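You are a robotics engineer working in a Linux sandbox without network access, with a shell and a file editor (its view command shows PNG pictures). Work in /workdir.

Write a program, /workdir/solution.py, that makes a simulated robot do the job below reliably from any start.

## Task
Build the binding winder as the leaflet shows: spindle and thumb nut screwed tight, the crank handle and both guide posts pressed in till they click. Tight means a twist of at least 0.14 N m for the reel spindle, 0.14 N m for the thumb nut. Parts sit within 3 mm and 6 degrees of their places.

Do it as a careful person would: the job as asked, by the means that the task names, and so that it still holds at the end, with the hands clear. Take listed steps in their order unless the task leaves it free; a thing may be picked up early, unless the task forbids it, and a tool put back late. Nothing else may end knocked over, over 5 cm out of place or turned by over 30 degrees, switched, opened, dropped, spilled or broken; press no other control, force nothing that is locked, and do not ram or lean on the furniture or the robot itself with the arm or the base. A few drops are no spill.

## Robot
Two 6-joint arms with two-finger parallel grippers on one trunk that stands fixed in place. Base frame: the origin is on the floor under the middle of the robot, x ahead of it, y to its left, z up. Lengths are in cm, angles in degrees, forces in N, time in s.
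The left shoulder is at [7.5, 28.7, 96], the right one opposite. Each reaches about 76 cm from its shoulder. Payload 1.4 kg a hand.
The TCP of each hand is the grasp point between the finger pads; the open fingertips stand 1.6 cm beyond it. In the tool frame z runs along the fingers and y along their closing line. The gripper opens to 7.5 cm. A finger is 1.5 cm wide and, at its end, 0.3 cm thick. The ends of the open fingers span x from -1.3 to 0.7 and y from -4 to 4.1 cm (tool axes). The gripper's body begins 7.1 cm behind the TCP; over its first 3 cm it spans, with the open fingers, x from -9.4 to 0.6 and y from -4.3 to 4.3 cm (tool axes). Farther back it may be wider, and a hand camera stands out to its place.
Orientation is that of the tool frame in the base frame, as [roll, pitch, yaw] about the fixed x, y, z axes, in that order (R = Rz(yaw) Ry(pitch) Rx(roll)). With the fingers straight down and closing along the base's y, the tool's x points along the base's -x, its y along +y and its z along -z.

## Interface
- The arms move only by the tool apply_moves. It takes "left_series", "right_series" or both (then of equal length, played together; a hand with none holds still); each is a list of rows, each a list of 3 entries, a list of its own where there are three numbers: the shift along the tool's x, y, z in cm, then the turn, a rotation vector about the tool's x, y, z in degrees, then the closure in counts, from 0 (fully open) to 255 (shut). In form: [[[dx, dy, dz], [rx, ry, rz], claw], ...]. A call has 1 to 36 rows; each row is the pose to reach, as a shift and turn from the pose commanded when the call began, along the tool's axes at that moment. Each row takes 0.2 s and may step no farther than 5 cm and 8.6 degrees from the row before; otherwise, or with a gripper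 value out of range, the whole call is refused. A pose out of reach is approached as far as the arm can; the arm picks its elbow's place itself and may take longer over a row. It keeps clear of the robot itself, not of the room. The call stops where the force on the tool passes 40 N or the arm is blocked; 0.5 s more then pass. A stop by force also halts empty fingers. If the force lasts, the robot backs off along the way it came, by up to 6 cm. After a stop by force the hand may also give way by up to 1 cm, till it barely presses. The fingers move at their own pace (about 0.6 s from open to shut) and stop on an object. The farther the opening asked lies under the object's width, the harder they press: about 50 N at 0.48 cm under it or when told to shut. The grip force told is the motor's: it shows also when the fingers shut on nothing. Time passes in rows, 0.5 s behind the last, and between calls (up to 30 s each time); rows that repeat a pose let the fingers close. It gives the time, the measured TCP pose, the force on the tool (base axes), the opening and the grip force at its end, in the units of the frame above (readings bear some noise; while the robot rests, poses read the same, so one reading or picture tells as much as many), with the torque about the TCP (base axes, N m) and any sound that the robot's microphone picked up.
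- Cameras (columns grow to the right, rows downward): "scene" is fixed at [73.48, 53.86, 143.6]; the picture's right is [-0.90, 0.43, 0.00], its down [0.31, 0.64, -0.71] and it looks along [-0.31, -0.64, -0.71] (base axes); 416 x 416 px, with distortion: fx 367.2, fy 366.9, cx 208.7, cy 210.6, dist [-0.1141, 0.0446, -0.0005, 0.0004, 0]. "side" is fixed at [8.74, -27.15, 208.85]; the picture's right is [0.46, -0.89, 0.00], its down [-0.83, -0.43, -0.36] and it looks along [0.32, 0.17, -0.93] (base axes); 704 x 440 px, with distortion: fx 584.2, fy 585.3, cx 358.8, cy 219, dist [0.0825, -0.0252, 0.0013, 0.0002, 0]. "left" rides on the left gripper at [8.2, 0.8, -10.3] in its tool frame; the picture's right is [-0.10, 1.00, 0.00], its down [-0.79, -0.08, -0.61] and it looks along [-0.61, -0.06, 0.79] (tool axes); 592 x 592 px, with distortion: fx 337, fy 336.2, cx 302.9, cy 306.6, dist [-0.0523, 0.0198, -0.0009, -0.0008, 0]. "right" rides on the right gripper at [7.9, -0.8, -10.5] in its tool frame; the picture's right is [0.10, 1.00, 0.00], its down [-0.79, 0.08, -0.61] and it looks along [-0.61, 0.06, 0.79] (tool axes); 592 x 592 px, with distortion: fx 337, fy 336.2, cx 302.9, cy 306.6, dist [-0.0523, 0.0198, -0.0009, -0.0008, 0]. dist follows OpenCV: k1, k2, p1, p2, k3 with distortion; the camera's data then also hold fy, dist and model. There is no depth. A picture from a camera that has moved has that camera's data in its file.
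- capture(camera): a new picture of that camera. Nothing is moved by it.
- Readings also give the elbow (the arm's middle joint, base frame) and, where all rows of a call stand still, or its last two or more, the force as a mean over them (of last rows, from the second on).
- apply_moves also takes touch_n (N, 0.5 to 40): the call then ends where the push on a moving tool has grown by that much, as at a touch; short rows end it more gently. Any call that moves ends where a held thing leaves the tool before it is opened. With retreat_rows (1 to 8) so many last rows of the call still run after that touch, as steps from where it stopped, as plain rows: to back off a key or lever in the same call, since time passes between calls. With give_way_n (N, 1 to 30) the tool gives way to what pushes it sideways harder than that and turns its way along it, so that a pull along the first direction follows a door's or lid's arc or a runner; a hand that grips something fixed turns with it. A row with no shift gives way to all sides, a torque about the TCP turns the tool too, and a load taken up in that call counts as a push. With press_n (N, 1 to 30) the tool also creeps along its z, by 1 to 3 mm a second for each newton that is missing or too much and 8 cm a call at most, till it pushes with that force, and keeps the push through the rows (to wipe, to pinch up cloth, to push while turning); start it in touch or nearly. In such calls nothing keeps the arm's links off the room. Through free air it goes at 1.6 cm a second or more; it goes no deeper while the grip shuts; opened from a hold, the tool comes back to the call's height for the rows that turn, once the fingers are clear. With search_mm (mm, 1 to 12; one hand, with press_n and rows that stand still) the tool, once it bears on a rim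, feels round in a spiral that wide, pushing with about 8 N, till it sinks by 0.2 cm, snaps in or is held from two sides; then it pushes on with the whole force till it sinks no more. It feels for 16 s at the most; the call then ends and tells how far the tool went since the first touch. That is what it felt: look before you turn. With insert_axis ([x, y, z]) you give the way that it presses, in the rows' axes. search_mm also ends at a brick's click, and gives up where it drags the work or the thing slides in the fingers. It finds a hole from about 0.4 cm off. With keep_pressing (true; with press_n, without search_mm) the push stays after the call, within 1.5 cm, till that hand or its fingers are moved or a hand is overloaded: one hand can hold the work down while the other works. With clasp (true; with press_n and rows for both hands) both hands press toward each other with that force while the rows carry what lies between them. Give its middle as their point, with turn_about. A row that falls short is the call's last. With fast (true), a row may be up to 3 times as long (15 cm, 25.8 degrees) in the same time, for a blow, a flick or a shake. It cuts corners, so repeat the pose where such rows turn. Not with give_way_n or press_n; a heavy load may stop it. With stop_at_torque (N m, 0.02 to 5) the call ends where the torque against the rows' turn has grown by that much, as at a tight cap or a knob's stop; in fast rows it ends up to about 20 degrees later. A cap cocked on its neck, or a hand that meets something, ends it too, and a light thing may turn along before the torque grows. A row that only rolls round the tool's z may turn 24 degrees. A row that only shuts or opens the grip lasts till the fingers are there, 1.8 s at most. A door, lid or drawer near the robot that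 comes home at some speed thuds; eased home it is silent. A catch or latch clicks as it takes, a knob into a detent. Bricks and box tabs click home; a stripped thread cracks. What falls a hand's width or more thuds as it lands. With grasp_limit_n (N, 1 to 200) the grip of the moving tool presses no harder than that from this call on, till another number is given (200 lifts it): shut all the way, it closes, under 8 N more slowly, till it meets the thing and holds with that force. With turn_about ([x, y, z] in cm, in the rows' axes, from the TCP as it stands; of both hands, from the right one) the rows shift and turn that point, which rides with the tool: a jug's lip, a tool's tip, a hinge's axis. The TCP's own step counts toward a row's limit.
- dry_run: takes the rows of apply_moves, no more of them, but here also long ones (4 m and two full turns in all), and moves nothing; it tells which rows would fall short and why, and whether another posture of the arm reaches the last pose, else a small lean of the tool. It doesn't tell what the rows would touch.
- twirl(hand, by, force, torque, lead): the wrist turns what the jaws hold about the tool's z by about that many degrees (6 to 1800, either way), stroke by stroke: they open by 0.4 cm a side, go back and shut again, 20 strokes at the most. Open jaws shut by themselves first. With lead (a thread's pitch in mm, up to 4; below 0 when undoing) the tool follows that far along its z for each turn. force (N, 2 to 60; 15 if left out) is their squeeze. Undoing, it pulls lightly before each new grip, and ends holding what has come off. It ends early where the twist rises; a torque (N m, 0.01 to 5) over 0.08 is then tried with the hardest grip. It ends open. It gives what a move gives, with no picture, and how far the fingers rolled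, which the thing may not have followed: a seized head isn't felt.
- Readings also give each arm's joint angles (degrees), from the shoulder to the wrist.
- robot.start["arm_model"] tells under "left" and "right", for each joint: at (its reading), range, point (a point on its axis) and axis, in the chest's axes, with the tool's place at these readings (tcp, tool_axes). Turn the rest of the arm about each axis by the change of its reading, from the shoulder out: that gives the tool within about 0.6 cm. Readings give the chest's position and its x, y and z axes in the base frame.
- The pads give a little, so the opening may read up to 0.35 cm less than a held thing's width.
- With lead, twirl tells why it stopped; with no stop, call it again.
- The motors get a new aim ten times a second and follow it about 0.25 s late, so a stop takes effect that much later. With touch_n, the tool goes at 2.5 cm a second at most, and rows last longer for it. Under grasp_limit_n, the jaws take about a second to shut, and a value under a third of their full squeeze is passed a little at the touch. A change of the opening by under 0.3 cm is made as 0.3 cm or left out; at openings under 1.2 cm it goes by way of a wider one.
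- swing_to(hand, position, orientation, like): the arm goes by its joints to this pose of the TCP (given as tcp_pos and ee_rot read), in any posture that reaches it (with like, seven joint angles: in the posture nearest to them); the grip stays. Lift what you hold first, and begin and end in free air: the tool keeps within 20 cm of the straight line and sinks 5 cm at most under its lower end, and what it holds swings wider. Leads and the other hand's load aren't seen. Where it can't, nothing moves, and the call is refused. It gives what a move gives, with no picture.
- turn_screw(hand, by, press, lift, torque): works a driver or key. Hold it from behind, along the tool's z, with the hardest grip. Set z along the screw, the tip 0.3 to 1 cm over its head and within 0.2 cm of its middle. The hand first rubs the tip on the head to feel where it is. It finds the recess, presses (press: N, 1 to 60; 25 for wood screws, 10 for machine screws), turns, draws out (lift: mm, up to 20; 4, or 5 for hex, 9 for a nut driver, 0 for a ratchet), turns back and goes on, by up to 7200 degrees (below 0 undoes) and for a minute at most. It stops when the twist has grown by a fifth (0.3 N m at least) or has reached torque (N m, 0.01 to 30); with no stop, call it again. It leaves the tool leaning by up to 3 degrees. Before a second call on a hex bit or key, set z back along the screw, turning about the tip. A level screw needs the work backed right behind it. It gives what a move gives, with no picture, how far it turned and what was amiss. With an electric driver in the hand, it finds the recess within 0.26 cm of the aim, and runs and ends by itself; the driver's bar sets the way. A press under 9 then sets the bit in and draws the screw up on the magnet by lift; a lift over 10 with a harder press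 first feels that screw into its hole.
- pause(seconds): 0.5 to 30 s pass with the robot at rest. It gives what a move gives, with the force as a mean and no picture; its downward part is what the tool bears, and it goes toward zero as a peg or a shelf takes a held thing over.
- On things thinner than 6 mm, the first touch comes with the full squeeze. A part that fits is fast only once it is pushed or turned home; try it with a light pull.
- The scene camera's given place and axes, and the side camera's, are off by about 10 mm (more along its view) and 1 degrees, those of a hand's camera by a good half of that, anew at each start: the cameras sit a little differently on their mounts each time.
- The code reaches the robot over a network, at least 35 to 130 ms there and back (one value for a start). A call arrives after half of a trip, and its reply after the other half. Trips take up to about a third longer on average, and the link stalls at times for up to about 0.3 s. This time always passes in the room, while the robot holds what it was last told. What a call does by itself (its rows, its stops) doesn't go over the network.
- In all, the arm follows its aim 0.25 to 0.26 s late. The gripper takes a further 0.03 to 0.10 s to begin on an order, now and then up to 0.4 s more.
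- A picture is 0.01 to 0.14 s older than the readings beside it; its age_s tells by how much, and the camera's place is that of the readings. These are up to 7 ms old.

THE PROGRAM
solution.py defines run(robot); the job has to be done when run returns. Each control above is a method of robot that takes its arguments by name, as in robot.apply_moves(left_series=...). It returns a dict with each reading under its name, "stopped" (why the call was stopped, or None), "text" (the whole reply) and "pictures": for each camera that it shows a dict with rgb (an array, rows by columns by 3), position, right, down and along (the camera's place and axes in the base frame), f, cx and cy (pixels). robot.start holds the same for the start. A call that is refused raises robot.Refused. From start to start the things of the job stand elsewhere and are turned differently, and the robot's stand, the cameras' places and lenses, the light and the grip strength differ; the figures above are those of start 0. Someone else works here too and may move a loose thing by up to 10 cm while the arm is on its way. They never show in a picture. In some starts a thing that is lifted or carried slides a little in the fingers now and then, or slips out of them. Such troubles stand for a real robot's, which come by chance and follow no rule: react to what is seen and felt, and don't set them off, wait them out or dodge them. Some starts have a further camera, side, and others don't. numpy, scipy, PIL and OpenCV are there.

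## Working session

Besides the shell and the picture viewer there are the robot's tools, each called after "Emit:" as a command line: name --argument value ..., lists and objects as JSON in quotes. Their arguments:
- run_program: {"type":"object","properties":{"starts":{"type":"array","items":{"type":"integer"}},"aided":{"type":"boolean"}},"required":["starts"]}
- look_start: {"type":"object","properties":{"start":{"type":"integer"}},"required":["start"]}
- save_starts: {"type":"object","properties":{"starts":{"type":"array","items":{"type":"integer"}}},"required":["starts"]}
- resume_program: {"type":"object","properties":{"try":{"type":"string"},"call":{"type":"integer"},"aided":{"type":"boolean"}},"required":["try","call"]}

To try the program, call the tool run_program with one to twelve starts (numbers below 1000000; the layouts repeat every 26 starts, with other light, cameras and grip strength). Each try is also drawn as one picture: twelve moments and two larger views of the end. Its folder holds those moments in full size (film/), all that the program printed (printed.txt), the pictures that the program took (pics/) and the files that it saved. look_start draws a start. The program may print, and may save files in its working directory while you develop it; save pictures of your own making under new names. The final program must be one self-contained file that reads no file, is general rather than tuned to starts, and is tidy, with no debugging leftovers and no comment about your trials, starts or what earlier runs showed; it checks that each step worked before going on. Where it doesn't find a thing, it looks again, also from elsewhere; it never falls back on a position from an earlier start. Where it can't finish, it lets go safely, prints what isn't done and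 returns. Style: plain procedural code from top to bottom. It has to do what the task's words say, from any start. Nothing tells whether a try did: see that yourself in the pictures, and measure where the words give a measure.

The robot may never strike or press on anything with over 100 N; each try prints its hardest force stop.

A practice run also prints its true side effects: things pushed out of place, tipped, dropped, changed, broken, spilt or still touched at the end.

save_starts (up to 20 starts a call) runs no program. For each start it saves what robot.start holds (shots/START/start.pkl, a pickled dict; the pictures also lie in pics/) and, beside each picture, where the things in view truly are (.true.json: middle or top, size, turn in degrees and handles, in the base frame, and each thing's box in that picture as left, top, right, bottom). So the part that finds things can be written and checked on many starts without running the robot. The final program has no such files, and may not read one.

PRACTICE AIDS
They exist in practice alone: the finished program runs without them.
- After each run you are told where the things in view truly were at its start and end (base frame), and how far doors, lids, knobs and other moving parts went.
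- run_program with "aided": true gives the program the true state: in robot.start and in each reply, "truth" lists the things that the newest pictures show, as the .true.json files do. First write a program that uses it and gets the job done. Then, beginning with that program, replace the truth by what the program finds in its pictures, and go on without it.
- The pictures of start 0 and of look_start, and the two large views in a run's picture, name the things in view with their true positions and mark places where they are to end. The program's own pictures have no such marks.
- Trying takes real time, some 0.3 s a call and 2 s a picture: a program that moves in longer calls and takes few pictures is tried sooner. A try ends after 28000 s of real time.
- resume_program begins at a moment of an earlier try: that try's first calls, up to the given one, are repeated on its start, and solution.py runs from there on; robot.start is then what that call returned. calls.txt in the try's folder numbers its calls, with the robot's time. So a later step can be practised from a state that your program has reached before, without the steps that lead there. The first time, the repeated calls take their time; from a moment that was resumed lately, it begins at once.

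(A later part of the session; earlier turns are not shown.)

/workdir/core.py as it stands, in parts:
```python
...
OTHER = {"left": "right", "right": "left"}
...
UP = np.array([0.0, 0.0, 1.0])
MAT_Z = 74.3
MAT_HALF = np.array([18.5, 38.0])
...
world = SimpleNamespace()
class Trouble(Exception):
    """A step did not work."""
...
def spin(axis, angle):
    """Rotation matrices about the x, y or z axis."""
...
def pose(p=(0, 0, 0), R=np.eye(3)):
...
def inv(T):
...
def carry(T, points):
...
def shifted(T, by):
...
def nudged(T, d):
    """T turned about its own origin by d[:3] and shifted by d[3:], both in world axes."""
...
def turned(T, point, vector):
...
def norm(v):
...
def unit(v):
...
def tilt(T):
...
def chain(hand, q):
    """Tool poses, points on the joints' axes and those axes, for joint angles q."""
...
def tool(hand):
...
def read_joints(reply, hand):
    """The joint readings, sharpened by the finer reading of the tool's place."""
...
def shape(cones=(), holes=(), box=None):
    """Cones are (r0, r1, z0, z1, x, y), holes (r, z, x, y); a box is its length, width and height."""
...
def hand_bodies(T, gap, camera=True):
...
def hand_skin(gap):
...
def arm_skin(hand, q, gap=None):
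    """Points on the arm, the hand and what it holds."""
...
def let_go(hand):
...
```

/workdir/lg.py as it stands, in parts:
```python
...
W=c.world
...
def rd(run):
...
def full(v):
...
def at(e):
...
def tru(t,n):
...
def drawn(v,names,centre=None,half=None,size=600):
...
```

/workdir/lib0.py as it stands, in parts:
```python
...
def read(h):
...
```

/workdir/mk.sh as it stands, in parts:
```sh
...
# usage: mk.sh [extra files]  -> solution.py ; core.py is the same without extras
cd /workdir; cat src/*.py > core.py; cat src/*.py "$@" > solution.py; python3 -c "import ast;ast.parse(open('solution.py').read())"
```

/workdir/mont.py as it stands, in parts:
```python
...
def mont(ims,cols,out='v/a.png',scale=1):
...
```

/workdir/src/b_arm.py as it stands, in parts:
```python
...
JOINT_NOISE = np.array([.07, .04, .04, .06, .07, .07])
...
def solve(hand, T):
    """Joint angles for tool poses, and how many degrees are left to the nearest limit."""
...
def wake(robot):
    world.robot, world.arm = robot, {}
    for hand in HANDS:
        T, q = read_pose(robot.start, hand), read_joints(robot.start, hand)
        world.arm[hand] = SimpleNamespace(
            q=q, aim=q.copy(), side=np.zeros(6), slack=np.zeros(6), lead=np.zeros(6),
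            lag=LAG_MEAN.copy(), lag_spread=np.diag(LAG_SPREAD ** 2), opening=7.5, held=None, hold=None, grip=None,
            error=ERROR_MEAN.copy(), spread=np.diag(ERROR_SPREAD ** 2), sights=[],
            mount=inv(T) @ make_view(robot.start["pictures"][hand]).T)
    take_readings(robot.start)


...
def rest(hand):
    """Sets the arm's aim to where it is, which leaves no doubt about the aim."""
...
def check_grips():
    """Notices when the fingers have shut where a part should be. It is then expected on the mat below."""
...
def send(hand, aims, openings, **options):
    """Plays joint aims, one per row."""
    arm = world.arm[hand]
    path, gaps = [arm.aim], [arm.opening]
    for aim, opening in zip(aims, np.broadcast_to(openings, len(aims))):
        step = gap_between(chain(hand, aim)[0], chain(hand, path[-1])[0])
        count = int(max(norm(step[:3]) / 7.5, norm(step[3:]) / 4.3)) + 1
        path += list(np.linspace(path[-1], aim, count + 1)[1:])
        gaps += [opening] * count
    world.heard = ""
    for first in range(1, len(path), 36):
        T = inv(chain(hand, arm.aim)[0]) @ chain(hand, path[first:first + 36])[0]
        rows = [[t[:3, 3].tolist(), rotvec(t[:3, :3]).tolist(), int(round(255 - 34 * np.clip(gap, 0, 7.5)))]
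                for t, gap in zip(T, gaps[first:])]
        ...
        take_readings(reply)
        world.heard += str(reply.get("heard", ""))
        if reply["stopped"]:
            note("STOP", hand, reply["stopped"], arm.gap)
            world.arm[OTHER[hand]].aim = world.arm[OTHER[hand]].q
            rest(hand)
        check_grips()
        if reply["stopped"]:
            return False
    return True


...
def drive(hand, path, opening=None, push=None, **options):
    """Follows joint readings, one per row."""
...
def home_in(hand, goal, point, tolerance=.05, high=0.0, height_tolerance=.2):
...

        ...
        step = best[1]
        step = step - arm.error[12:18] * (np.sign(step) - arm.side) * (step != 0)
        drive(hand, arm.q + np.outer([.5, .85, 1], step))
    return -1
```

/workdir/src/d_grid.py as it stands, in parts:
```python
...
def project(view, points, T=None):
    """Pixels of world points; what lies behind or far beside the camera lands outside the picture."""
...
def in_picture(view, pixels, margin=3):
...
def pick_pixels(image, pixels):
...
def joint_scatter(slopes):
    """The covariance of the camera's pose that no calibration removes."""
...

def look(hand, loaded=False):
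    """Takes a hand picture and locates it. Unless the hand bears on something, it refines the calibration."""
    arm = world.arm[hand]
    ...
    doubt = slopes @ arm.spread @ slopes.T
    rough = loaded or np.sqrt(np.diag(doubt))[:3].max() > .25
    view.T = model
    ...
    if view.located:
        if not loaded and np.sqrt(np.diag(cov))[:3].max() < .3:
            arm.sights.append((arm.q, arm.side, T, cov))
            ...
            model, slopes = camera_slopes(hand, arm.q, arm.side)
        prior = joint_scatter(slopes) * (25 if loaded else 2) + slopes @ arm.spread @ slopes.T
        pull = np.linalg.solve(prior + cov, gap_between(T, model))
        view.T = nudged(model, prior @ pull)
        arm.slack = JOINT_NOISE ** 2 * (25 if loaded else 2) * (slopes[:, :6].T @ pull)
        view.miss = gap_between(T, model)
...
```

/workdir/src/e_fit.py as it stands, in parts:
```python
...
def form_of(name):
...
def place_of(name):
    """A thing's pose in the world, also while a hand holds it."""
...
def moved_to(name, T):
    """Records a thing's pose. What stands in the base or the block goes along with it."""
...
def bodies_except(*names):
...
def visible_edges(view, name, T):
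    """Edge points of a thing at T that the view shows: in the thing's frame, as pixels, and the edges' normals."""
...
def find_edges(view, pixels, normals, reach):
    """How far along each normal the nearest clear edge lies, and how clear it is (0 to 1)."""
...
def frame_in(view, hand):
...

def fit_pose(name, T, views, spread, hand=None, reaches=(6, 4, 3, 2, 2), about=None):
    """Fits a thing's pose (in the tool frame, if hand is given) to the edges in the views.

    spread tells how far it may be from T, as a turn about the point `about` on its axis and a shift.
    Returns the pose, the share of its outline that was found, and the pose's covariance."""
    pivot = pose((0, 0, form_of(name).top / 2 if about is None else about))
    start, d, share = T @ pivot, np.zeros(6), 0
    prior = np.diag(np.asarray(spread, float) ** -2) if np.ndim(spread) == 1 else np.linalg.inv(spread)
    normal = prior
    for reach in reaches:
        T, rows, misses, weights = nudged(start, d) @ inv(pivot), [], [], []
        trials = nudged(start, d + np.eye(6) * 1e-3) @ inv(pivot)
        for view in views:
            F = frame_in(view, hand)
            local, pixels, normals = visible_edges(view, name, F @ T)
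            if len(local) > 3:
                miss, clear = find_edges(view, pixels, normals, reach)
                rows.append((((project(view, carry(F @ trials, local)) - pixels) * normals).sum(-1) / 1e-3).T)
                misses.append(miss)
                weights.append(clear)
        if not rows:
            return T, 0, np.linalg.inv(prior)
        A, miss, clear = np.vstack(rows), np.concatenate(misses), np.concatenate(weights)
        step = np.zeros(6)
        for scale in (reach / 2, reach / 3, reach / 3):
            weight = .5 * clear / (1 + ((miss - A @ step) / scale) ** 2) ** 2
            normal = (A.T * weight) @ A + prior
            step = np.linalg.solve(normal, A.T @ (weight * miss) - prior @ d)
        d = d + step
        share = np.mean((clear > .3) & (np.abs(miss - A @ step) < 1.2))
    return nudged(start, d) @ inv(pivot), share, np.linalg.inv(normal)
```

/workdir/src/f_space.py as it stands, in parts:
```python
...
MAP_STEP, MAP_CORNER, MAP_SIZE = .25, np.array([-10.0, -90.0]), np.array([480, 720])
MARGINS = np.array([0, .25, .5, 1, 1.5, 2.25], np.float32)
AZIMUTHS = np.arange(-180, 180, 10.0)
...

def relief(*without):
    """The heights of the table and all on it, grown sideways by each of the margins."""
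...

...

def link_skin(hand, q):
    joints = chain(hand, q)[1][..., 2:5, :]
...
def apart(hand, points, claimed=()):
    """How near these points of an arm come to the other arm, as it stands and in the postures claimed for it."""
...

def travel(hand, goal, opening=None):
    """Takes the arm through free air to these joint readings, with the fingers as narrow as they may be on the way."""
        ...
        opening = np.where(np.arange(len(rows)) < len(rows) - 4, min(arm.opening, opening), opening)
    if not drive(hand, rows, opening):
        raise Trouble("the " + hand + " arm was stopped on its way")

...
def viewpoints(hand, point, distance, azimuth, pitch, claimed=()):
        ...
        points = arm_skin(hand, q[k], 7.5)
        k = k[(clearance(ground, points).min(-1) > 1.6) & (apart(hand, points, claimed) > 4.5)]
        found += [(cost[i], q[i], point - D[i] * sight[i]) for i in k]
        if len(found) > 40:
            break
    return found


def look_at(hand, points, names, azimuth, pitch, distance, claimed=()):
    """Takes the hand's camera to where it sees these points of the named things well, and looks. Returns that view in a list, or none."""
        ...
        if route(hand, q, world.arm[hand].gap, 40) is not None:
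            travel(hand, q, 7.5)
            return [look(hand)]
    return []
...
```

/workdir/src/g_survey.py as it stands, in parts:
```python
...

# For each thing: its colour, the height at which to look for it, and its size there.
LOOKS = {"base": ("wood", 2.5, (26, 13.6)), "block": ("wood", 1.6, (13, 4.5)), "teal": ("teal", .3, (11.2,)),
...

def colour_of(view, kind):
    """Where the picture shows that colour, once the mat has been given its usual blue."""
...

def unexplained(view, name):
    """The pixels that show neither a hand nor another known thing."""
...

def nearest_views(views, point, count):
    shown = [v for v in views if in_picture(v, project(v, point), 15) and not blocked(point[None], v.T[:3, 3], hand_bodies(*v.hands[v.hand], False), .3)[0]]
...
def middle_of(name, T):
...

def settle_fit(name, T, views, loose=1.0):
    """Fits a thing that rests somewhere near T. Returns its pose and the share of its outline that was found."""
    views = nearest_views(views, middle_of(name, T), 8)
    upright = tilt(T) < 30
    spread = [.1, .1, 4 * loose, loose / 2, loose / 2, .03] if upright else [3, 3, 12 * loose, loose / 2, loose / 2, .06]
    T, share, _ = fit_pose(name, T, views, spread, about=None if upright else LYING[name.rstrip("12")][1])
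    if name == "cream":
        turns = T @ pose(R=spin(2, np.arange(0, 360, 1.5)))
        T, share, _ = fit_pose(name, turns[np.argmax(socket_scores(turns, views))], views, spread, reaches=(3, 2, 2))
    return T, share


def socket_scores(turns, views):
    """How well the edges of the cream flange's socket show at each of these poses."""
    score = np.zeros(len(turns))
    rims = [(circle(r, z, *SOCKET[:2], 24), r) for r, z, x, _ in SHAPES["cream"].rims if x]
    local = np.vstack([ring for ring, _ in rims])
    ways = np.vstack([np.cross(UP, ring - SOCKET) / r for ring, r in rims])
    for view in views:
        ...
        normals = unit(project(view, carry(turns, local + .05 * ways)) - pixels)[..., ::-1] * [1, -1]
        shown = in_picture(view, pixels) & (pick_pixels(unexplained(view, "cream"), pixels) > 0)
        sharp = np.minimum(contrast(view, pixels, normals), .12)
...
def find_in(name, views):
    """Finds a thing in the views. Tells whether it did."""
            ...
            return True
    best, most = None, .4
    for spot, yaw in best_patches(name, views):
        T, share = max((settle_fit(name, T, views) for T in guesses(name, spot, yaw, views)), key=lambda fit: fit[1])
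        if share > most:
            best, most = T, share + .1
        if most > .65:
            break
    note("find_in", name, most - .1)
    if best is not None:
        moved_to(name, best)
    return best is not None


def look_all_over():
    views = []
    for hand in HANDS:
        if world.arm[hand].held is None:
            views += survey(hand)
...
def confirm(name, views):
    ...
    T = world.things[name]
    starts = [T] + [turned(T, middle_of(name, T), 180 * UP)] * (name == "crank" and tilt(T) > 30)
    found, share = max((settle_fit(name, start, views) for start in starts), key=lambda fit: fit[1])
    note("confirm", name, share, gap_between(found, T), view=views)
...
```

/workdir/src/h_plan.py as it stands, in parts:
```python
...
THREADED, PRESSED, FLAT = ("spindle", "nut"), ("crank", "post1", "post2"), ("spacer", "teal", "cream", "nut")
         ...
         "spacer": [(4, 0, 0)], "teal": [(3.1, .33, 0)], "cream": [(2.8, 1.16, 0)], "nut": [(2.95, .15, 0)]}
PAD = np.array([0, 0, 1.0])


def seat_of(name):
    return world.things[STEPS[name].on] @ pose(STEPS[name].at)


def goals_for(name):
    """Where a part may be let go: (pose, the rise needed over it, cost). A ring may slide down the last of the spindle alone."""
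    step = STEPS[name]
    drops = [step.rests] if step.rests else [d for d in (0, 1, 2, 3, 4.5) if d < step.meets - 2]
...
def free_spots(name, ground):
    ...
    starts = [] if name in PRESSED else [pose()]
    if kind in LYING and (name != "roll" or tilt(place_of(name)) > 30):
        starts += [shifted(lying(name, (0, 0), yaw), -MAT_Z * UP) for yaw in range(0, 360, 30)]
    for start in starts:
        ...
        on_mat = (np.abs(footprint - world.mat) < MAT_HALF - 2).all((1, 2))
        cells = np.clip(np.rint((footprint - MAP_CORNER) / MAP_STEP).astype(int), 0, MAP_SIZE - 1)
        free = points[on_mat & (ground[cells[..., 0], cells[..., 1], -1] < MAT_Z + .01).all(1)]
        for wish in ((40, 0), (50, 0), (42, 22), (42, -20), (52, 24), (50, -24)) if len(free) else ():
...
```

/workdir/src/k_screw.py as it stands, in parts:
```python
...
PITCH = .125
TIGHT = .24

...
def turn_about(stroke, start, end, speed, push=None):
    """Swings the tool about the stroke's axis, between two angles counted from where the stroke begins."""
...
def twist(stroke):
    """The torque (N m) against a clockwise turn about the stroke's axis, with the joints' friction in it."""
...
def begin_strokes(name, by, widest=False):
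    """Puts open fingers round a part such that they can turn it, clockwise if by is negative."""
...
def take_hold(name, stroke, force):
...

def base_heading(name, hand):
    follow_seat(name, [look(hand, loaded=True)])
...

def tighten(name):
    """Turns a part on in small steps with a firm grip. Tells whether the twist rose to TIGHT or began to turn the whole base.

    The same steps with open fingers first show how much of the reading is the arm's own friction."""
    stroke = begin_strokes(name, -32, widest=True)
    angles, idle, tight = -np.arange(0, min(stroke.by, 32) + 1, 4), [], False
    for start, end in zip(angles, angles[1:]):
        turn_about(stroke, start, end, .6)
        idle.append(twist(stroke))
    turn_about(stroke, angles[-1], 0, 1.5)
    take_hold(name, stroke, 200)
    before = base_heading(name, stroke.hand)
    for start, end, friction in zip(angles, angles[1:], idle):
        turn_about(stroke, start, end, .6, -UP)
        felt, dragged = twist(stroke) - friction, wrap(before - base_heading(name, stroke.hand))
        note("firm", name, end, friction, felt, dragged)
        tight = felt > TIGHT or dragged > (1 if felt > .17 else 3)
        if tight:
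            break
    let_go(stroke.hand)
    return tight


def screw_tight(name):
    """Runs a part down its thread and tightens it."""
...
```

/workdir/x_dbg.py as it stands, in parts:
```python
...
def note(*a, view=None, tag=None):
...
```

View /workdir/v/a.png

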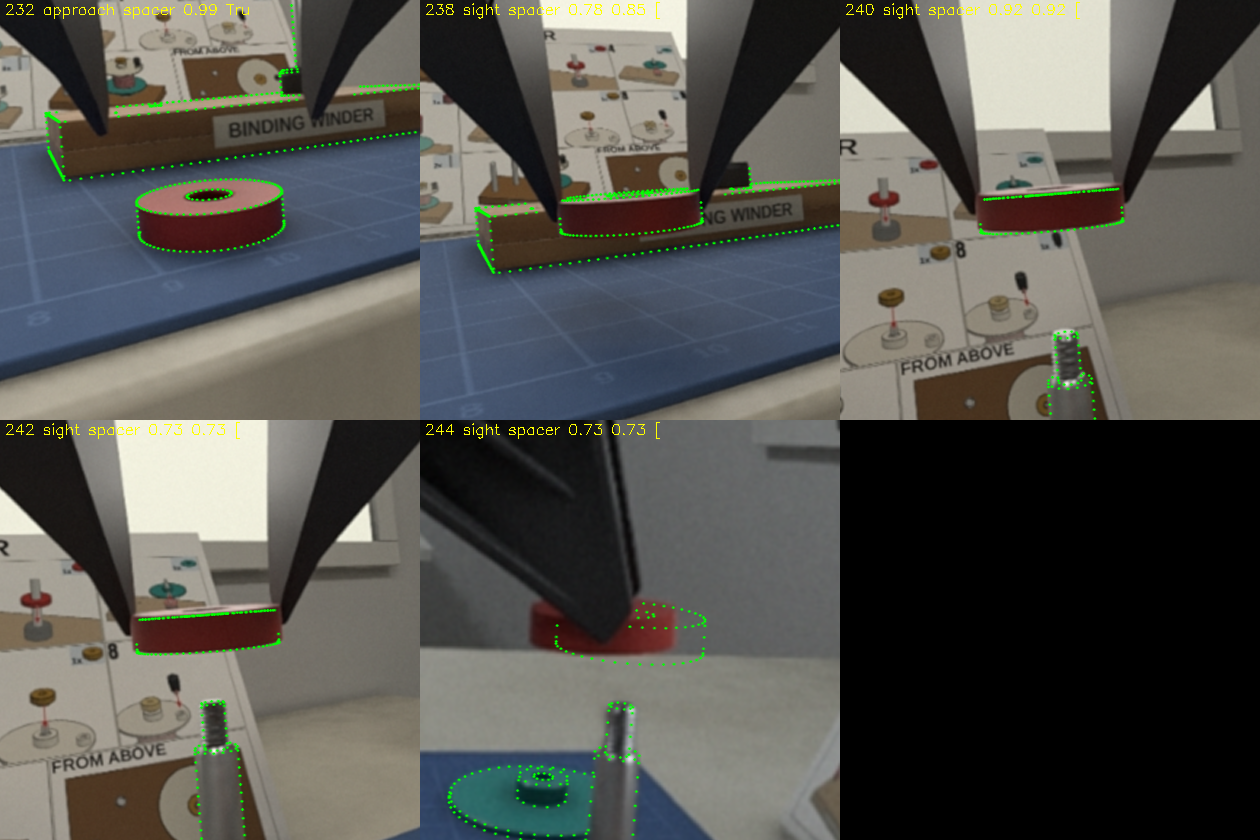

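```bash
cd /workdir; python3 - <<'E'
from lg import *
import collections
cnt=collections.Counter(); ex={}
for run in ['026_0','026_1','026_5','026_9','026_15','026_17','025_4','025_6']:
    L=rd(run)
    for k,cl in enumerate(L['calls'],1):
        for a,b in cl['reply'].items():
            cnt[a]+=1; ex.setdefault(a,[]).append((run,k,str(b)[:200]))
for a in cnt:
    if cnt[a]<1000: print(a,cnt[a],ex[a][:3])
E
```

```text
left_mean force 509 [('026_0', 51, '[1.04, 0.64, 0.21]'), ('026_0', 57, '[1.21, 0.35, 0.36]'), ('026_0', 77, '[-2.56, 0.22, 1.07]')]
right_mean force 509 [('026_0', 51, '[-3.56, 0.12, 2.87]'), ('026_0', 57, '[-6.01, -7.67, 1.33]'), ('026_0', 77, '[1.54, -0.74, 0.68]')]
left hand out of reach, approached as far as the arm can 1 [('026_0', 59, 'row 16 (row 16: the arm would meet the other arm; short by 0.5 cm and 1.0 degrees)')]
stopped in row 36 (right hand) 3 [('025_4', 98, 'the torque grew by the amount asked; the commanded pose is now the measured one'), ('025_4', 109, 'the torque grew by the amount asked; the commanded pose is now the measured one'), ('025_4', 139, 'the torque grew by the amount asked; the commanded pose is now the measured one')]
stopped in row 35 (right hand) 1 [('025_4', 132, 'the torque grew by the amount asked; the commanded pose is now the measured one')]
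stopped in row 11 (right hand) 1 [('025_4', 168, 'the torque grew by the amount asked; the commanded pose is now the measured one')]
stopped in row 4 (right hand) 1 [('025_4', 174, 'the torque grew by the amount asked; the commanded pose is now the measured one')]
heard 2 [('025_4', 219, 'thud'), ('025_6', 87, 'thud')]
stopped in row 16 (left hand) 1 [('025_4', 219, 'the held thing left the tool; the commanded pose is now the measured one')]
stopped in row 8 (left hand) 4 [('025_6', 107, 'the torque grew by the amount asked; the commanded pose is now the measured one'), ('025_6', 288, 'the torque grew by the amount asked; the commanded pose is now the measured one'), ('025_6', 343, 'the torque grew by the amount asked; the commanded pose is now the measured one')]
stopped in row 6 (left hand) 5 [('025_6', 112, 'the torque grew by the amount asked; the commanded pose is now the measured one'), ('025_6', 123, 'the torque grew by the amount asked; the commanded pose is now the measured one'), ('025_6', 160, 'the torque grew by the amount asked; the commanded pose is now the measured one')]
stopped in row 7 (left hand) 1 [('025_6', 128, 'the torque grew by the amount asked; the commanded pose is now the measured one')]
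stopped in row 4 (left hand) 3 [('025_6', 139, 'the torque grew by the amount asked; the commanded pose is now the measured one'), ('025_6', 234, 'the torque grew by the amount asked; the commanded pose is now the measured one'), ('025_6', 514, 'the torque grew by the amount asked; the commanded pose is now the measured one')]
stopped in row 9 (left hand) 4 [('025_6', 144, 'the torque grew by the amount asked; the commanded pose is now the measured one'), ('025_6', 165, 'the torque grew by the amount asked; the commanded pose is now the measured one'), ('025_6', 310, 'the torque grew by the amount asked; the commanded pose is now the measured one')]
stopped in row 5 (left hand) 15 [('025_6', 149, 'the torque grew by the amount asked; the commanded pose is now the measured one'), ('025_6', 176, 'the torque grew by the amount asked; the commanded pose is now the measured one'), ('025_6', 204, 'the torque grew by the amount asked; the commanded pose is now the measured one')]
stopped in row 22 (left hand) 1 [('025_6', 171, 'the torque grew by the amount asked; the commanded pose is now the measured one')]
stopped in row 27 (left hand) 2 [('025_6', 188, 'the torque grew by the amount asked; the commanded pose is now the measured one'), ('025_6', 508, 'the torque grew by the amount asked; the commanded pose is now the measured one')]
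stopped in row 34 (left hand) 1 [('025_6', 261, 'the torque grew by the amount asked; the commanded pose is now the measured one')]
stopped in row 32 (left hand) 1 [('025_6', 305, 'the torque grew by the amount asked; the commanded pose is now the measured one')]
stopped in row 23 (left hand) 2 [('025_6', 327, 'the torque grew by the amount asked; the commanded pose is now the measured one'), ('025_6', 399, 'the torque grew by the amount asked; the commanded pose is now the measured one')]
stopped in row 14 (left hand) 1 [('025_6', 369, 'the torque grew by the amount asked; the commanded pose is now the measured one')]
stopped in row 11 (left hand) 1 [('025_6', 404, 'the torque grew by the amount asked; the commanded pose is now the measured one')]
stopped in row 25 (left hand) 1 [('025_6', 426, 'the torque grew by the amount asked; the commanded pose is now the measured one')]
stopped in row 22 (right hand) 1 [('025_6', 490, 'the torque grew by the amount asked; the commanded pose is now the measured one')]
stopped in row 8 (right hand) 1 [('025_6', 525, 'the torque grew by the amount asked; the commanded pose is now the measured one')]
stopped in row 7 (right hand) 1 [('025_6', 531, 'the torque grew by the amount asked; the commanded pose is now the measured one')]
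```

```bash
cd /workdir; python3 - <<'E'
from lg import *
from scipy.spatial import cKDTree
L=rd('026_0'); e=[e for e in L['log'] if e['call']==60][0]; at(e)
r=L['calls'][58]['reply']
q={h:c.read_joints(r,h) for h in c.HANDS}
for h in c.HANDS: print(h,q[h],c.chain(h,q[h])[1].round(1).tolist(),c.chain(h,q[h])[0][:3,2:].T)
A,B=(c.arm_skin(h,q[h]) for h in c.HANDS); d,i=cKDTree(B).query(A); k=d.argmin(); print(d.min(),k,i[k],A[k],B[i[k]],len(A),len(c.hand_skin(7.5)))
for h,kk in zip(c.HANDS,(k,i[k])): print(c.carry(c.inv(c.tool(h)),c.arm_skin(h,q[h])[kk]))
# smallest 'apart' in any accepted call
best=[]
for run in ['026_0','026_1','026_5','026_9','025_6']:
    L=rd(run)
    for a in W.arm.values(): a.held=None
    for n,cl in enumerate(L['calls'],1):
        r=cl['reply']
        if 'left_tcp_pos' in r and n%2:
            A,B=(c.arm_skin(h,c.read_joints(r,h),r[h+'_finger_gap']) for h in c.HANDS); d,i=cKDTree(B).query(A,distance_upper_bound=9); best.append((round(d.min(),1),run,n,int(d.argmin()),int(i[d.argmin()])))
print(sorted(best)[:14])
E
```

```text
left [  2.51  -1.18 107.12  59.11  -6.02  15.29] [[6.0, 30.0, 96.0], [8.0, 30.1, 96.0], [7.5, 30.1, 122.4], [32.6, 31.2, 121.4], [34.5, 31.3, 114.3], [34.5, 31.3, 114.3]] [[ 0.26 -0.09 -0.96]
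 [34.77 30.67 97.09]]
right [54.43 66.84 49.14 13.06  1.91 -2.91] [[6.0, -30.0, 96.0], [7.2, -28.4, 96.0], [21.3, -8.6, 106.4], [35.6, 11.4, 101.0], [39.0, 16.1, 96.4], [39.0, 16.1, 96.4]] [[ 0.42  0.65 -0.63]
 [44.6  24.55 82.5 ]]
7.080218264825165 178 246 [34.15 27.42 96.34] [40.49 25.96 93.53] 433 391
[-0.6  -3.86  1.56]
[-9.48  4.1  -8.88]
[(np.float64(3.9), '026_5', 217, 219, 386), (np.float64(4.2), '026_1', 653, 16, 85), (np.float64(4.3), '025_6', 381, 382, 98), (np.float64(4.4), '025_6', 87, 167, 267), (np.float64(4.4), '025_6', 93, 178, 8), (np.float64(4.4), '025_6', 277, 382, 100), (np.float64(4.4), '026_0', 109, 152, 89), (np.float64(4.4), '026_1', 649, 29, 117), (np.float64(4.4), '026_9', 313, 183, 100), (np.float64(4.5), '025_6', 89, 167, 267), (np.float64(4.5), '025_6', 91, 163, 267), (np.float64(4.5), '025_6', 245, 380, 59), (np.float64(4.5), '026_0', 145, 85, 317), (np.float64(4.5), '026_0', 189, 85, 317)]
```

```bash
cd /workdir; cp -r src old/src_v2; python3 - <<'E'
def sub(f,a,b,n=1):
    s=open(f).read(); assert a in s,(f,a); open(f,'w').write(s.replace(a,b,n))
def between(f,a,b,new):
    s=open(f).read(); i=s.index(a); j=s.index(b,i) if b else len(s); open(f,'w').write(s[:i]+new+s[j:])
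# --- arm
sub('src/b_arm.py','''        if reply["stopped"]:
            note("STOP", hand, reply["stopped"], arm.gap)
            world.arm[OTHER[hand]].aim = world.arm[OTHER[hand]].q
            rest(hand)
        check_grips()
        if reply["stopped"]:
            return False
''','''        short = "out of reach" in reply["text"]
        world.arms_apart += 1.5 * ("meet the other arm" in reply["text"] and world.arms_apart < 7)
        if reply["stopped"]:
            world.arm[OTHER[hand]].aim = world.arm[OTHER[hand]].q
        if reply["stopped"] or short:
            note("STOP", hand, reply["stopped"] or [v for k, v in reply.items() if "out of reach" in k], arm.gap)
            rest(hand)
        check_grips()
        if reply["stopped"] or short:
            return False
''')
sub('src/b_arm.py','world.robot, world.arm = robot, {}','world.robot, world.arm, world.arms_apart = robot, {}, 4.5')
sub('src/b_arm.py','''        drive(hand, arm.q + np.outer([.5, .85, 1], step))
    return -1''','''        drive(hand, arm.q + np.outer([.5, .85, 1], step))
    if norm(miss[3:5]) * tolerance > .4:
        raise Trouble("the " + hand + " hand does not get to its place")
    return -1''')
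# --- look
sub('src/d_grid.py','''def look(hand, loaded=False):
    """Takes a hand picture and locates it. Unless the hand bears on something, it refines the calibration."""''','''def look(hand):
    """Takes a hand picture and locates it, which refines the arm's calibration."""''')
sub('src/d_grid.py','rough = loaded or np.sqrt','rough = np.sqrt')
sub('src/d_grid.py','if not loaded and np.sqrt(np.diag(cov))','if np.sqrt(np.diag(cov))')
sub('src/d_grid.py','joint_scatter(slopes) * (25 if loaded else 2) +','2 * joint_scatter(slopes) +')
sub('src/d_grid.py','JOINT_NOISE ** 2 * (25 if loaded else 2) * (','2 * JOINT_NOISE ** 2 * (')
# --- screw
between('src/k_screw.py','def base_heading','def screw_tight','''def tighten(name):
    """Turns a part on in small steps with a firm grip. Tells whether the twist got well past what is asked.

    The same steps with open fingers first show how much of the reading is the arm's own friction."""
    stroke = begin_strokes(name, -24, widest=True)
    angles, idle, felt = -np.arange(0, min(stroke.by, 24) + 1, 4), [], [0]
    for start, end in zip(angles, angles[1:]):
        turn_about(stroke, start, end, .6)
        idle.append(twist(stroke))
    turn_about(stroke, angles[-1], 0, 1.5)
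    take_hold(name, stroke, 200)
    for start, end, friction in zip(angles, angles[1:], idle):
        turn_about(stroke, start, end, .6, -UP)
        felt.append(twist(stroke) - friction)
        note("firm", name, end, friction, felt[-1])
        tight = felt[-1] > TIGHT + .12 or min(felt[-2:]) > TIGHT + .02
        if tight:
            break
    let_go(stroke.hand)
    return tight


''')
sub('src/k_screw.py','TIGHT = .24','TIGHT = .14')
# --- fit
between('src/e_fit.py','def fit_pose',None,'''def fit_pose(name, T, views, spread, hand=None, reaches=(6, 4, 3, 2, 2), about=None):
    """Fits a thing's pose (in the tool frame, if hand is given) to the edges in the views.

    spread tells how far it may be from T, as a turn about the point `about` on its axis and a shift.
    Returns the pose and the share of its outline that was found. The holding hand's own camera is not
    trusted for the distance: a seventh unknown takes up the size at which it sees the thing."""
    pivot = pose((0, 0, form_of(name).top / 2 if about is None else about))
    start, d, share = T @ pivot, np.zeros(6), 0
    prior = np.diag(np.r_[spread, .6] ** -2.0)
    for reach in reaches:
        T, found = nudged(start, d) @ inv(pivot), []
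        trials = nudged(start, d + np.eye(6) * 1e-3) @ inv(pivot)
        for view in views:
            F = frame_in(view, hand)
            local, pixels, normals = visible_edges(view, name, F @ T)
            if len(local) > 3:
                rows = (((project(view, carry(F @ trials, local)) - pixels) * normals).sum(-1) / 1e-3).T
                sight = unit(start[:3, 3] - (inv(F) @ view.T)[:3, 3]) * (view.hand == hand)
                found.append((np.column_stack([rows, rows[:, 3:] @ sight]), *find_edges(view, pixels, normals, reach),
                              np.full(len(local), min(1, 60 / len(local)))))
        if not found:
            return T, 0
        A, miss, clear, count = (np.concatenate(column) for column in zip(*found))
        step = np.zeros(7)
        for scale in (reach / 2, reach / 3, reach / 3):
            weight = .5 * clear / (1 + ((miss - A @ step) / scale) ** 2) ** 2
            step = np.linalg.solve((A.T * weight) @ A + prior, A.T @ (weight * miss) - prior @ np.r_[d, 0])
        d = d + step[:6]
        share = np.average((clear > .3) & (np.abs(miss - A @ step) < 1.2), weights=count)
    return nudged(start, d) @ inv(pivot), share
''')
import re,glob
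for f in glob.glob('src/*.py'):
    s=open(f).read(); s=re.sub(r'(share), _ = fit_pose',r'\1 = fit_pose',s); open(f,'w').write(s)
# --- space
between('src/f_space.py','def relief','def link_skin','''def map_cells(points):
    cells = np.clip(np.rint((points[..., :2] - MAP_CORNER) / MAP_STEP).astype(int), 0, MAP_SIZE - 1)
    return cells[..., 0], cells[..., 1]


def table_heights(*without):
    """The heights of the table and of the things that rest on it."""
    heights = (MAT_Z - .3 * (np.abs(MAP - world.mat) > MAT_HALF).any(-1)).astype(np.float32)
    for T, body in bodies_except(*without, *(arm.held for arm in world.arm.values())):
        points = carry(T, body.points)
        cells = cv2.convexHull(np.rint((points[:, :2] - MAP_CORNER) / MAP_STEP * 16).astype(np.int32)[:, ::-1].copy())
        heights = np.maximum(heights, cv2.fillConvexPoly(np.zeros_like(heights), cells, float(points[:, 2].max()), shift=4))
    return heights


def relief(*without):
    """The heights that the arms keep above, grown sideways by each of the margins."""
    x, ahead, aside = MAP[..., 0], MAP[..., 0] - world.mat[0], np.abs(MAP[..., 1] - world.mat[1])
    leaflet = (aside < 27) * np.clip((ahead - MAT_HALF[0] - 1) * 1.5, 0, 28)
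    beside_mat = 35 * ((aside > MAT_HALF[1] + 14) & (ahead > -6))
    own_shelf = (x < 18) * 12 + (x < 11) * 20
    heights = np.maximum(table_heights(*without), MAT_Z + np.max([leaflet, beside_mat, own_shelf, 0 * x + world.unseen], axis=0))
    discs = [cv2.getStructuringElement(cv2.MORPH_ELLIPSE, (2 * int(m / MAP_STEP) + 1,) * 2) for m in MARGINS]
    return np.stack([cv2.dilate(heights.astype(np.float32), disc) for disc in discs], -1)


def clearance(ground, points):
    return np.minimum(MARGINS, points[..., 2:].astype(np.float32) - ground[map_cells(points)]).max(-1)


''')
sub('src/f_space.py','MARGINS = ','MAP = MAP_CORNER + MAP_STEP * np.moveaxis(np.indices(MAP_SIZE), 0, -1)\nMARGINS = ')
sub('src/f_space.py','''        k = k[(clearance(ground, points).min(-1) > 1.6) & (apart(hand, points, claimed) > 4.5)]
        found += [(cost[i], q[i], point - D[i] * sight[i]) for i in k]
''','''        distances = apart(hand, points, claimed)
        free = (clearance(ground, points).min(-1) > 1.6) & (distances > world.arms_apart)
        found += [(cost[i] + (8 - d) / 2, q[i], point - D[i] * sight[i]) for i, d in zip(k[free], distances[free])]
''')
sub('src/f_space.py','''    return found


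def look_at''','''    return sorted(found, key=lambda f: f[0])


def look_at''')
sub('src/f_space.py','''            travel(hand, q, 7.5)
            return [look(hand)]''','''            travel(hand, q, 7.5, strict=False)
            return [look(hand)]''')
sub('src/f_space.py','def travel(hand, goal, opening=None):','def travel(hand, goal, opening=None, strict=True):')
sub('src/f_space.py','''    if not drive(hand, rows, opening):
''','''    if not drive(hand, rows, opening) and (strict or world.halted):
''')
sub('src/b_arm.py','''        if reply["stopped"]:
            world.arm[OTHER''','''        world.halted = reply["stopped"]
        if reply["stopped"]:
            world.arm[OTHER''')
sub('src/h_plan.py','''        cells = np.clip(np.rint((footprint - MAP_CORNER) / MAP_STEP).astype(int), 0, MAP_SIZE - 1)
        free = points[on_mat & (ground[cells[..., 0], cells[..., 1], -1] < MAT_Z + .01).all(1)]''','''        free = points[on_mat & (ground[map_cells(footprint)][..., -1] < MAT_Z + .01).all(1)]''')
# --- survey
between('src/g_survey.py','# For each thing: its colour','def colour_of','''# For each thing: its colour, and which of its bodies have it.
LOOKS = {"base": ("wood", slice(2, 3)), "block": ("wood", slice(1)), "teal": ("teal", slice(2)), "cream": ("cream", slice(3)),
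         "roll": ("pink", slice(1)), "spacer": ("red", slice(1)), "nut": ("brass", slice(2)), "spindle": ("black", slice(2)),
         "crank": ("black", slice(2, 4)), "post": ("steel", slice(3))}


def core_of(name):
    """The coloured part of a thing: its vertices, its middle and its width, points in it and points just round it."""
    bodies = form_of(name).bodies[LOOKS[name.rstrip("12")][1]]
    points = np.vstack([body.points for body in bodies])
    cloud = np.random.default_rng(0).uniform(points.min(0) - 1.2, points.max(0) + 1.2, (6000, 3))
    depth = np.min([(cloud @ body.planes[:, :3].T + body.planes[:, 3]).max(1) for body in bodies], axis=0)
    return SimpleNamespace(points=points, middle=cloud[depth < 0].mean(0) * UP, size=np.ptp(points, axis=0),
                           inner=cloud[depth < 0][:70], outer=cloud[(depth > .3) & (depth < 1.1)][:90])


''')
between('src/g_survey.py','def unexplained','def nearest_views','''def screen(view, name):
    """For each pixel: up to what height other things may hide this one there. It is huge on the hands and on things of like colour."""
    fronts = [(999, T, body) for hand, (S, gap) in view.hands.items() for T, body in hand_bodies(S, gap, hand != view.hand)]
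    for other in set(world.things) - {name}:
        T, alike = place_of(other), LOOKS[other.rstrip("12")][0] == LOOKS[name.rstrip("12")][0]
        fronts += [(999 if alike else carry(T, body.points)[:, 2].max(), T, body) for body in form_of(other).bodies]
    heights = np.zeros(view.rgb.shape[:2], np.float32)
    for height, T, body in sorted(fronts, key=lambda front: front[0]):
        points = carry(T, body.points)
        pixels = project(view, points[(points - view.T[:3, 3]) @ view.T[:3, 2] > 1])
        if len(pixels) > 2:
            cv2.fillConvexPoly(heights, cv2.convexHull(np.rint(pixels).astype(np.int32)), float(height))
    return cv2.dilate(heights, np.ones((5, 5), np.uint8))


def colour_masks(name, views):
    return [(view, np.dstack([colour_of(view, LOOKS[name.rstrip("12")][0]).astype(np.float32), screen(view, name)])) for view in views]


def votes_for(points, masks):
    """The share of the views in which each point shows the thing's colour, of those in which it would."""
    hits, seen = 0, .4
    for view, mask in masks:
        pixels = project(view, points)
        colour, hidden = np.moveaxis(pick_pixels(mask, pixels), -1, 0)
        weight = in_picture(view, pixels) * (hidden < 150) / (1 + (norm(points - view.T[:3, 3]) / 45) ** 4)
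        hits, seen = hits + weight * colour, seen + weight * np.where(hidden < points[..., 2], 1, np.maximum(colour, .15))
    return hits / seen


def best_patches(name, masks, ground):
    """Where on the table a patch of the thing's colour and size stands out best; for a box, also how it is turned."""
    box, size = form_of(name).box, core_of(name).size
    grid = np.stack(np.meshgrid(np.arange(-20, 23, .33), np.arange(-47, 47, .33), indexing="ij"), -1) + world.mat
    reach = int(1.5 * size[0]) + 8
    cells = np.moveaxis(np.indices((2 * reach + 1,) * 2) - reach, 0, -1) * .33
    scores, yaws = [], []
    for lift in [box[2] - .2] if box else np.arange(.5, size.max() / 2 + 1.5, .8)[:5]:
        votes = votes_for(np.dstack([grid, ground[map_cells(grid)] + lift]), masks).astype(np.float32)
        for yaw in np.arange(-90, 90, 5.0) if box else [0]:
            outside = (np.abs(cells @ spin(2, yaw)[:2, :2]) - size[:2] / 2).max(-1) if box else norm(cells) - .4 * size[0]
            inner, rim = outside < 0, (outside > (.3 if box else .8)) & (outside < 2)
            scores.append(cv2.filter2D(votes, -1, (inner / inner.sum() - .8 * rim / rim.sum()).astype(np.float32)))
            yaws.append(yaw)
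    score, patches = np.max(scores, axis=0) * np.where((np.abs(grid - world.mat) > MAT_HALF).any(-1), .6, 1), []
    while len(patches) < 4 and score.max() > .12:
        k = np.unravel_index(score.argmax(), score.shape)
        patches.append(pose([*grid[k], MAT_Z], spin(2, yaws[np.argmax([s[k] for s in scores])])))
        score[norm(grid - grid[k]) < max(2.5, size.max() / 2)] = 0
    return patches


def fill_patch(name, spot, masks, ground):
    """The resting pose near a spot, at any slant, in which the thing fills the patches of its colour best."""
    core, random = core_of(name), np.random.default_rng(0)
    slants = Rotation.random(1200, random_state=0).as_matrix()
    slants[:100] = np.eye(3)
    poses = pose(spot + random.normal(0, core.size.max() / 7 + .2, (1200, 3)), slants)
    for spread in (1, .6, .3, .15):
        points = carry(poses, core.points - core.middle)
        poses[:, 2, 3] -= (points[..., 2] - ground[map_cells(points)]).min(1)
        inner, outer = (votes_for(carry(poses, cloud - core.middle), masks).mean(1) for cloud in (core.inner, core.outer))
        best = poses[np.argsort(.7 * outer - inner)[:20]]
        poses = np.vstack([best, nudged(np.repeat(best, 25, 0), spread * random.normal(0, [12, 12, 12, .4, .4, 0], (500, 6)))])
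    return best[0] @ pose(-core.middle)


def shaft_poses(hub, views):
    """The likeliest poses of the spindle with its hub at this point: those at which a bar shows along its shaft."""
    slope, yaw = (a.ravel() for a in np.meshgrid(np.r_[0, np.arange(65, 122, 3.0)], np.arange(0, 360, 3.0)))
    poses = pose(hub, spin(2, yaw) @ spin(1, slope)) @ pose(-core_of("spindle").middle)
    points, score = carry(poses, np.outer(np.arange(2.5, 10.6, .8), UP)), 0
    for view in views:
        side = unit(np.cross(poses[:, None, :3, 2], points - view.T[:3, 3]))
        pixels = project(view, points + np.array([-1, -.3, .3, 1])[:, None, None, None] * side)
        a, b, c, d = pick_pixels(view.smooth, pixels)
        bar = (np.minimum(norm(a - b), norm(d - c)) - .3 * norm(a - d)) / (norm(a + d) / 2 + 60)
        score = score + (bar.clip(0, .3) * in_picture(view, pixels).all(0) * (pick_pixels(screen(view, "spindle"), pixels[1]) < points[..., 2])).mean(1)
    found = []
    for _ in range(3):
        found.append(poses[score.argmax()])
        score[poses[:, :3, 2] @ found[-1][:3, 2] > .99] = 0
    return found


def flipped(name, T):
    middle = core_of(name).middle
    return T @ pose(middle, spin(0, 180)) @ pose(-middle)


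def guesses(name, patch, masks, ground):
    """Rough poses of a thing whose colour shows at a patch on the table."""
    if form_of(name).box:
        poses = [patch, patch @ pose(R=spin(2, 180))]
        return [max(poses, key=lambda T: T[:3, 0] @ world.things[name][:3, 0])] if name in world.things else poses
    near = nearest_views([view for view, _ in masks], patch[:3, 3], 7)
    T = fill_patch(name, patch[:3, 3], [(view, mask) for view, mask in masks if any(view is v for v in near)], ground) if near else patch
    if name == "spindle":
        return shaft_poses(carry(T, core_of(name).middle), near) if near else [T]
    return sorted([T, flipped(name, T)], key=tilt)[:1 if name in ("spacer", "roll") else 2]


''')
between('src/g_survey.py','def settle_fit','def socket_scores','''def settle_fit(name, T, views, loose=1.0):
    """Fits a thing that rests somewhere near T. Returns its pose and the share of its outline that was found."""
    views, about = nearest_views(views, middle_of(name, T), 8), core_of(name).middle[2]
    if tilt(T) > 1:
        spread = np.array([12, 12, 12, .5, .5, .2 if len(views) > 1 else .08]) * loose
        T, share = fit_pose(name, T, views, spread, about=about)
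    if tilt(T) < 5:
        T = turned(T, carry(T, about * UP), np.degrees(np.cross(T[:3, 2], UP)))
        T[2, 3] = MAT_Z if abs(T[2, 3] - MAT_Z - .05) < .22 else T[2, 3]
        spread = [.1, .1, 4 * loose, loose / 2, loose / 2, .03]
        T, share = fit_pose(name, T, views, spread)
    if name == "cream":
        turns = T @ pose(R=spin(2, np.arange(0, 360, 1.5)))
        T, share = fit_pose(name, turns[np.argmax(socket_scores(turns, views))], views, spread, reaches=(3, 2, 2))
    return T, share


''')
sub('src/g_survey.py','(pick_pixels(unexplained(view, "cream"), pixels) > 0)','(pick_pixels(screen(view, "cream"), pixels) < turns[0, 2, 3] + 1.5)')
between('src/g_survey.py','    best, most = None, .4\n    for spot, yaw','def look_all_over','''    best, most = None, .4
    masks, ground = colour_masks(name, views), table_heights(name)
    for patch in best_patches(name, masks, ground):
        for T in guesses(name, patch, masks, ground):
            T, share = settle_fit(name, T, views)
            note("guess", name, T[:3, 3], tilt(T), share)
            if share > most:
                best, most = T, share + .02
        if most > .6:
            break
    note("find_in", name, most - .02, view=views)
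    if best is not None:
        moved_to(name, best)
    return best is not None


''')
sub('src/g_survey.py','''    starts = [T] + [turned(T, middle_of(name, T), 180 * UP)] * (name == "crank" and tilt(T) > 30)
''','''    starts = [T, flipped(name, T)] if name == "crank" and tilt(T) > 30 else [T]
''')
sub('src/h_plan.py','PAD = np.array([0, 0, 1.0])\n','''PAD = np.array([0, 0, 1.0])
# For things that can lie: the slope of the axis from upright, and the place on it that stays at a known height.
LYING = {"spindle": (98, .9, 1.88), "crank": (84.5, 2.3, .85), "post": (90, 6, .7), "roll": (90, 2.9, 2.8), "nut": (90, 1, 1.45)}


def lying(name, yaw):
    """A thing lying on a level top, its axis toward yaw, its stoutest place over the origin."""
    slope, along, height = LYING[name.rstrip("12")]
    return pose(height * UP, spin(2, yaw) @ spin(1, slope)) @ pose(-along * UP)
''')
sub('src/h_plan.py','''    if kind in LYING and (name != "roll" or tilt(place_of(name)) > 30):
        starts += [shifted(lying(name, (0, 0), yaw), -MAT_Z * UP) for yaw in range(0, 360, 30)]''','''    if kind in LYING and tilt(place_of(name)) > 30 or name in PRESSED:
        starts += [lying(name, yaw) for yaw in range(0, 360, 30)]''')
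E
./mk.sh x_dbg.py; cat > t12.py <<'E'
from lg import *
import time
def survey_test(run,verbose=False):
    L=rd(run); e=[e for e in L['log'] if e['text']=='survey'][0]; V=at(e); W.things={}; out=[]; ims=[]
    tr={n:next((tru(cl['reply'].get('truth'),n) for cl in L['calls'][:60] if tru(cl['reply'].get('truth'),n)),None) for n in ("base", "block", "post1", "post2", "teal", "cream", "roll", "spacer", "nut", "spindle", "crank")}
    t0=time.time()
    for n in tr:
        log=[]; c.note=lambda *a,**k:log.append(a)
        ok=c.find_in(n,V); g=[a for a in log if a[0]=='guess']
        if ok and tr[n]:
            T=W.things[n]; m=c.middle_of(n,T); err=min(c.norm((m-t[:3])[:2 if n=='base' else 3]) for t in tr[n]); 
            out.append('%s%.2f/%s'%(n[:3],err,'/'.join(('%.2f'%a[-1])[1:] for a in g))+('' if abs(c.tilt(T)-tr[n][0][4])<3 else ' TILT%d/%d'%(c.tilt(T),tr[n][0][4])))
        else: out.append(n+'-MISSING '+'/'.join('%.2f'%a[-1] for a in g))
        if verbose==n: print(*g,sep='\n')
    print(run,' '.join(out),'%.0fs'%(time.time()-t0),flush=True)
if __name__=='__main__':
    for r in sys.argv[1:]: survey_test(r)
E
python3 t12.py 026_1 026_15 026_17 026_0 > o1.txt & python3 t12.py 026_5 026_9 025_4 025_6; wait; cat o1.txt
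```

```text
026_5 bas1.57/.91/.70 blo1.56/.76/.76 pos1.54/ pos1.55/ teal-MISSING 0.33/0.38/0.17/0.19/0.23/0.26/0.17/0.21 cream-MISSING 0.15/0.16/0.08/0.05/0.09/0.09/0.08/0.10 rol1.56/.20/.97 spa1.57/.94 nut1.62/.61/.50 TILT28/0 spi1.67/.56/.55/.40/.26/.26/.25/.55/.54/.47/.28/.22/.24 cra1.68/.41/.58 TILT106/84 15s
026_9 bas1.03/.81/.67 blo1.04/.79/.79 pos1.04/ pos1.04/ tea1.05/.81/.73 cream-MISSING 0.20/0.17/0.21/0.16/0.18/0.15/0.17/0.16 roll-MISSING 0.23/0.33/0.19/0.17 spa1.04/.98 nut1.08/.42/.43/.50/.47 TILT28/0 spi1.09/.52/.47/.22/.14/.14/.12/.18/.23/.23/.19/.24/.24 cra1.04/.81/.37 17s
025_4 bas0.81/.91/.71 blo0.83/.78/.78 pos0.83/ pos0.82/ tea0.80/.79/.73 cream-MISSING 0.17/0.17/0.06/0.02/0.09/0.08/0.13/0.10 roll-MISSING 0.27/0.30/0.20/0.36 spa0.81/.94 nut0.82/.53/.46/.89/.53 spi0.93/.62/.51/.44 cra0.81/.63/.48 TILT71/84 15s
025_6 bas0.84/.89/.72 blo0.85/.77/.77 pos0.86/ pos0.85/ tea0.84/.76/.77 cream-MISSING 0.13/0.18/0.21/0.20/0.03/0.03/0.15/0.12 roll-MISSING 0.26/0.23/0.24/0.34 spa0.85/.96 nut0.98/.41/.52/.39/.54/.33/.30/.46/.56 TILT146/0 spi0.93/.69/.45/.36 cra0.84/.52/.70 TILT119/113 15s
026_1 bas1.16/.93/.75 blo1.18/.79/.79 pos1.20/ pos1.19/ tea1.16/.85/.71 cream-MISSING 0.14/0.14/0.13/0.14/0.18/0.17/0.19/0.14 rol1.21/.27/.28/.58/.41 TILT5/0 spa1.19/.96 nut1.57/.34/.41/.25/.27 TILT131/0 spindle-MISSING 0.37/0.35/0.32/0.25/0.31/0.29/0.33/0.35/0.34/0.32/0.29/0.35 cra1.22/.73/.46 TILT88/84 15s
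026_15 bas0.81/.90/.74 blo0.82/.80/.80 pos0.84/ pos0.84/ tea0.79/.82/.65 cream-MISSING 0.22/0.16/0.12/0.21/0.10/0.12/0.09/0.13 rol0.83/.97 spa0.83/.97 nut0.86/.57/.47/.40/.41/.44/.42 TILT39/0 spi0.81/.66/.48/.54 cra28.45/.47/.46/.58/.42/.40/.50/.21/.15 TILT60/84 16s
026_17 bas1.08/.92/.73 blo1.08/.77/.77 pos1.07/ pos1.07/ tea1.08/.83/.85 cream-MISSING 0.19/0.19/0.17/0.17/0.18/0.12/0.12/0.12 roll-MISSING 0.34/0.28/0.24/0.31 spa1.07/.88 nut1.20/.41/.48/.47/.39/.47/.57/.40/.37 TILT177/0 spi1.10/.51/.42/.29/.20/.19/.21/.16/.20/.20/.22/.25/.24 cra1.20/.46/.68 TILT128/115 19s
026_0 bas0.83/.87/.69 blo0.85/.76/.76 pos0.85/ pos0.84/ tea0.85/.78/.71 cream-MISSING 0.15/0.15/0.08/0.11/0.15/0.10/0.13/0.15 roll-MISSING 0.26/0.24/0.24/0.32 spa0.86/.96 nut0.98/.50/.47/.47/.44/.50/.48 TILT20/0 spindle-MISSING 0.34/0.33/0.35/0.16/0.15/0.19/0.33/0.34/0.33/0.35/0.36/0.34 cra0.88/.70/.43 TILT76/84 18s
```

```bash
cd /workdir; cat > t13.py <<'E'
from lg import *
L=rd(sys.argv[1]); e=[e for e in L['log'] if e['text']=='survey'][0]; V=at(e); W.things={}
old=[e for e in L['log'] if e['text'].startswith('find_in crank')][0]['things']
for n in ('base','block','post1','post2'): W.things[n]=old[n]
ims=[]
for n in sys.argv[2:]:
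    masks,ground=c.colour_masks(n,V),c.table_heights(n); P=c.best_patches(n,masks,ground); print(n,old[n][:3,3],[p[:2,3] for p in P])
    near=c.nearest_views(V,P[0][:3,3],7); M=[(v,m) for v,m in masks if any(v is w for w in near)]
    T=c.fill_patch(n,P[0][:3,3],M,ground); core=c.core_of(n); print(T[:3,3],c.tilt(T),len(core.inner),len(core.outer),[[round(c.votes_for(c.carry(S,cl),M).mean(),2) for cl in (core.inner,core.outer)] for S in (T,old[n])])
    W.things[n]=T
    for v,m in M[:4]:
        import copy; w=copy.copy(v); w.rgb=(v.rgb*(.45+.55*m[...,:1])).astype(np.uint8); ims.append(drawn(w,[n],c.middle_of(n,old[n]),core.size.max(),300))
    del W.things[n]
mont(ims,4)
E
python3 t13.py 026_9 cream roll nut
```

```text
cream [ 66.9  -21.08  74.33] [array([ 66.76, -20.85]), array([ 72.37, -21.51]), array([ 68.74, -26.13]), array([ 63.46, -16.23])]
[ 68.38 -19.69  77.35] 159.48934270088014 70 90 [[np.float64(0.69), np.float64(0.38)], [np.float64(0.58), np.float64(0.43)]]
roll [49.02 34.03 74.3 ] [array([48.61, 33.93]), array([ 81.61, -39.  ]), array([51.25, 35.25]), array([48.61, 30.96])]
[49.73 31.69 79.44] 117.41354020971941 70 90 [[np.float64(0.87), np.float64(0.37)], [np.float64(0.88), np.float64(0.44)]]
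nut [ 46.94 -11.68  74.3 ] [array([ 46.96, -11.61]), array([ 45.97, -13.92])]
[ 46.82 -11.11  76.26] 151.52976260015978 70 90 [[np.float64(0.88), np.float64(0.17)], [np.float64(0.81), np.float64(0.22)]]
```

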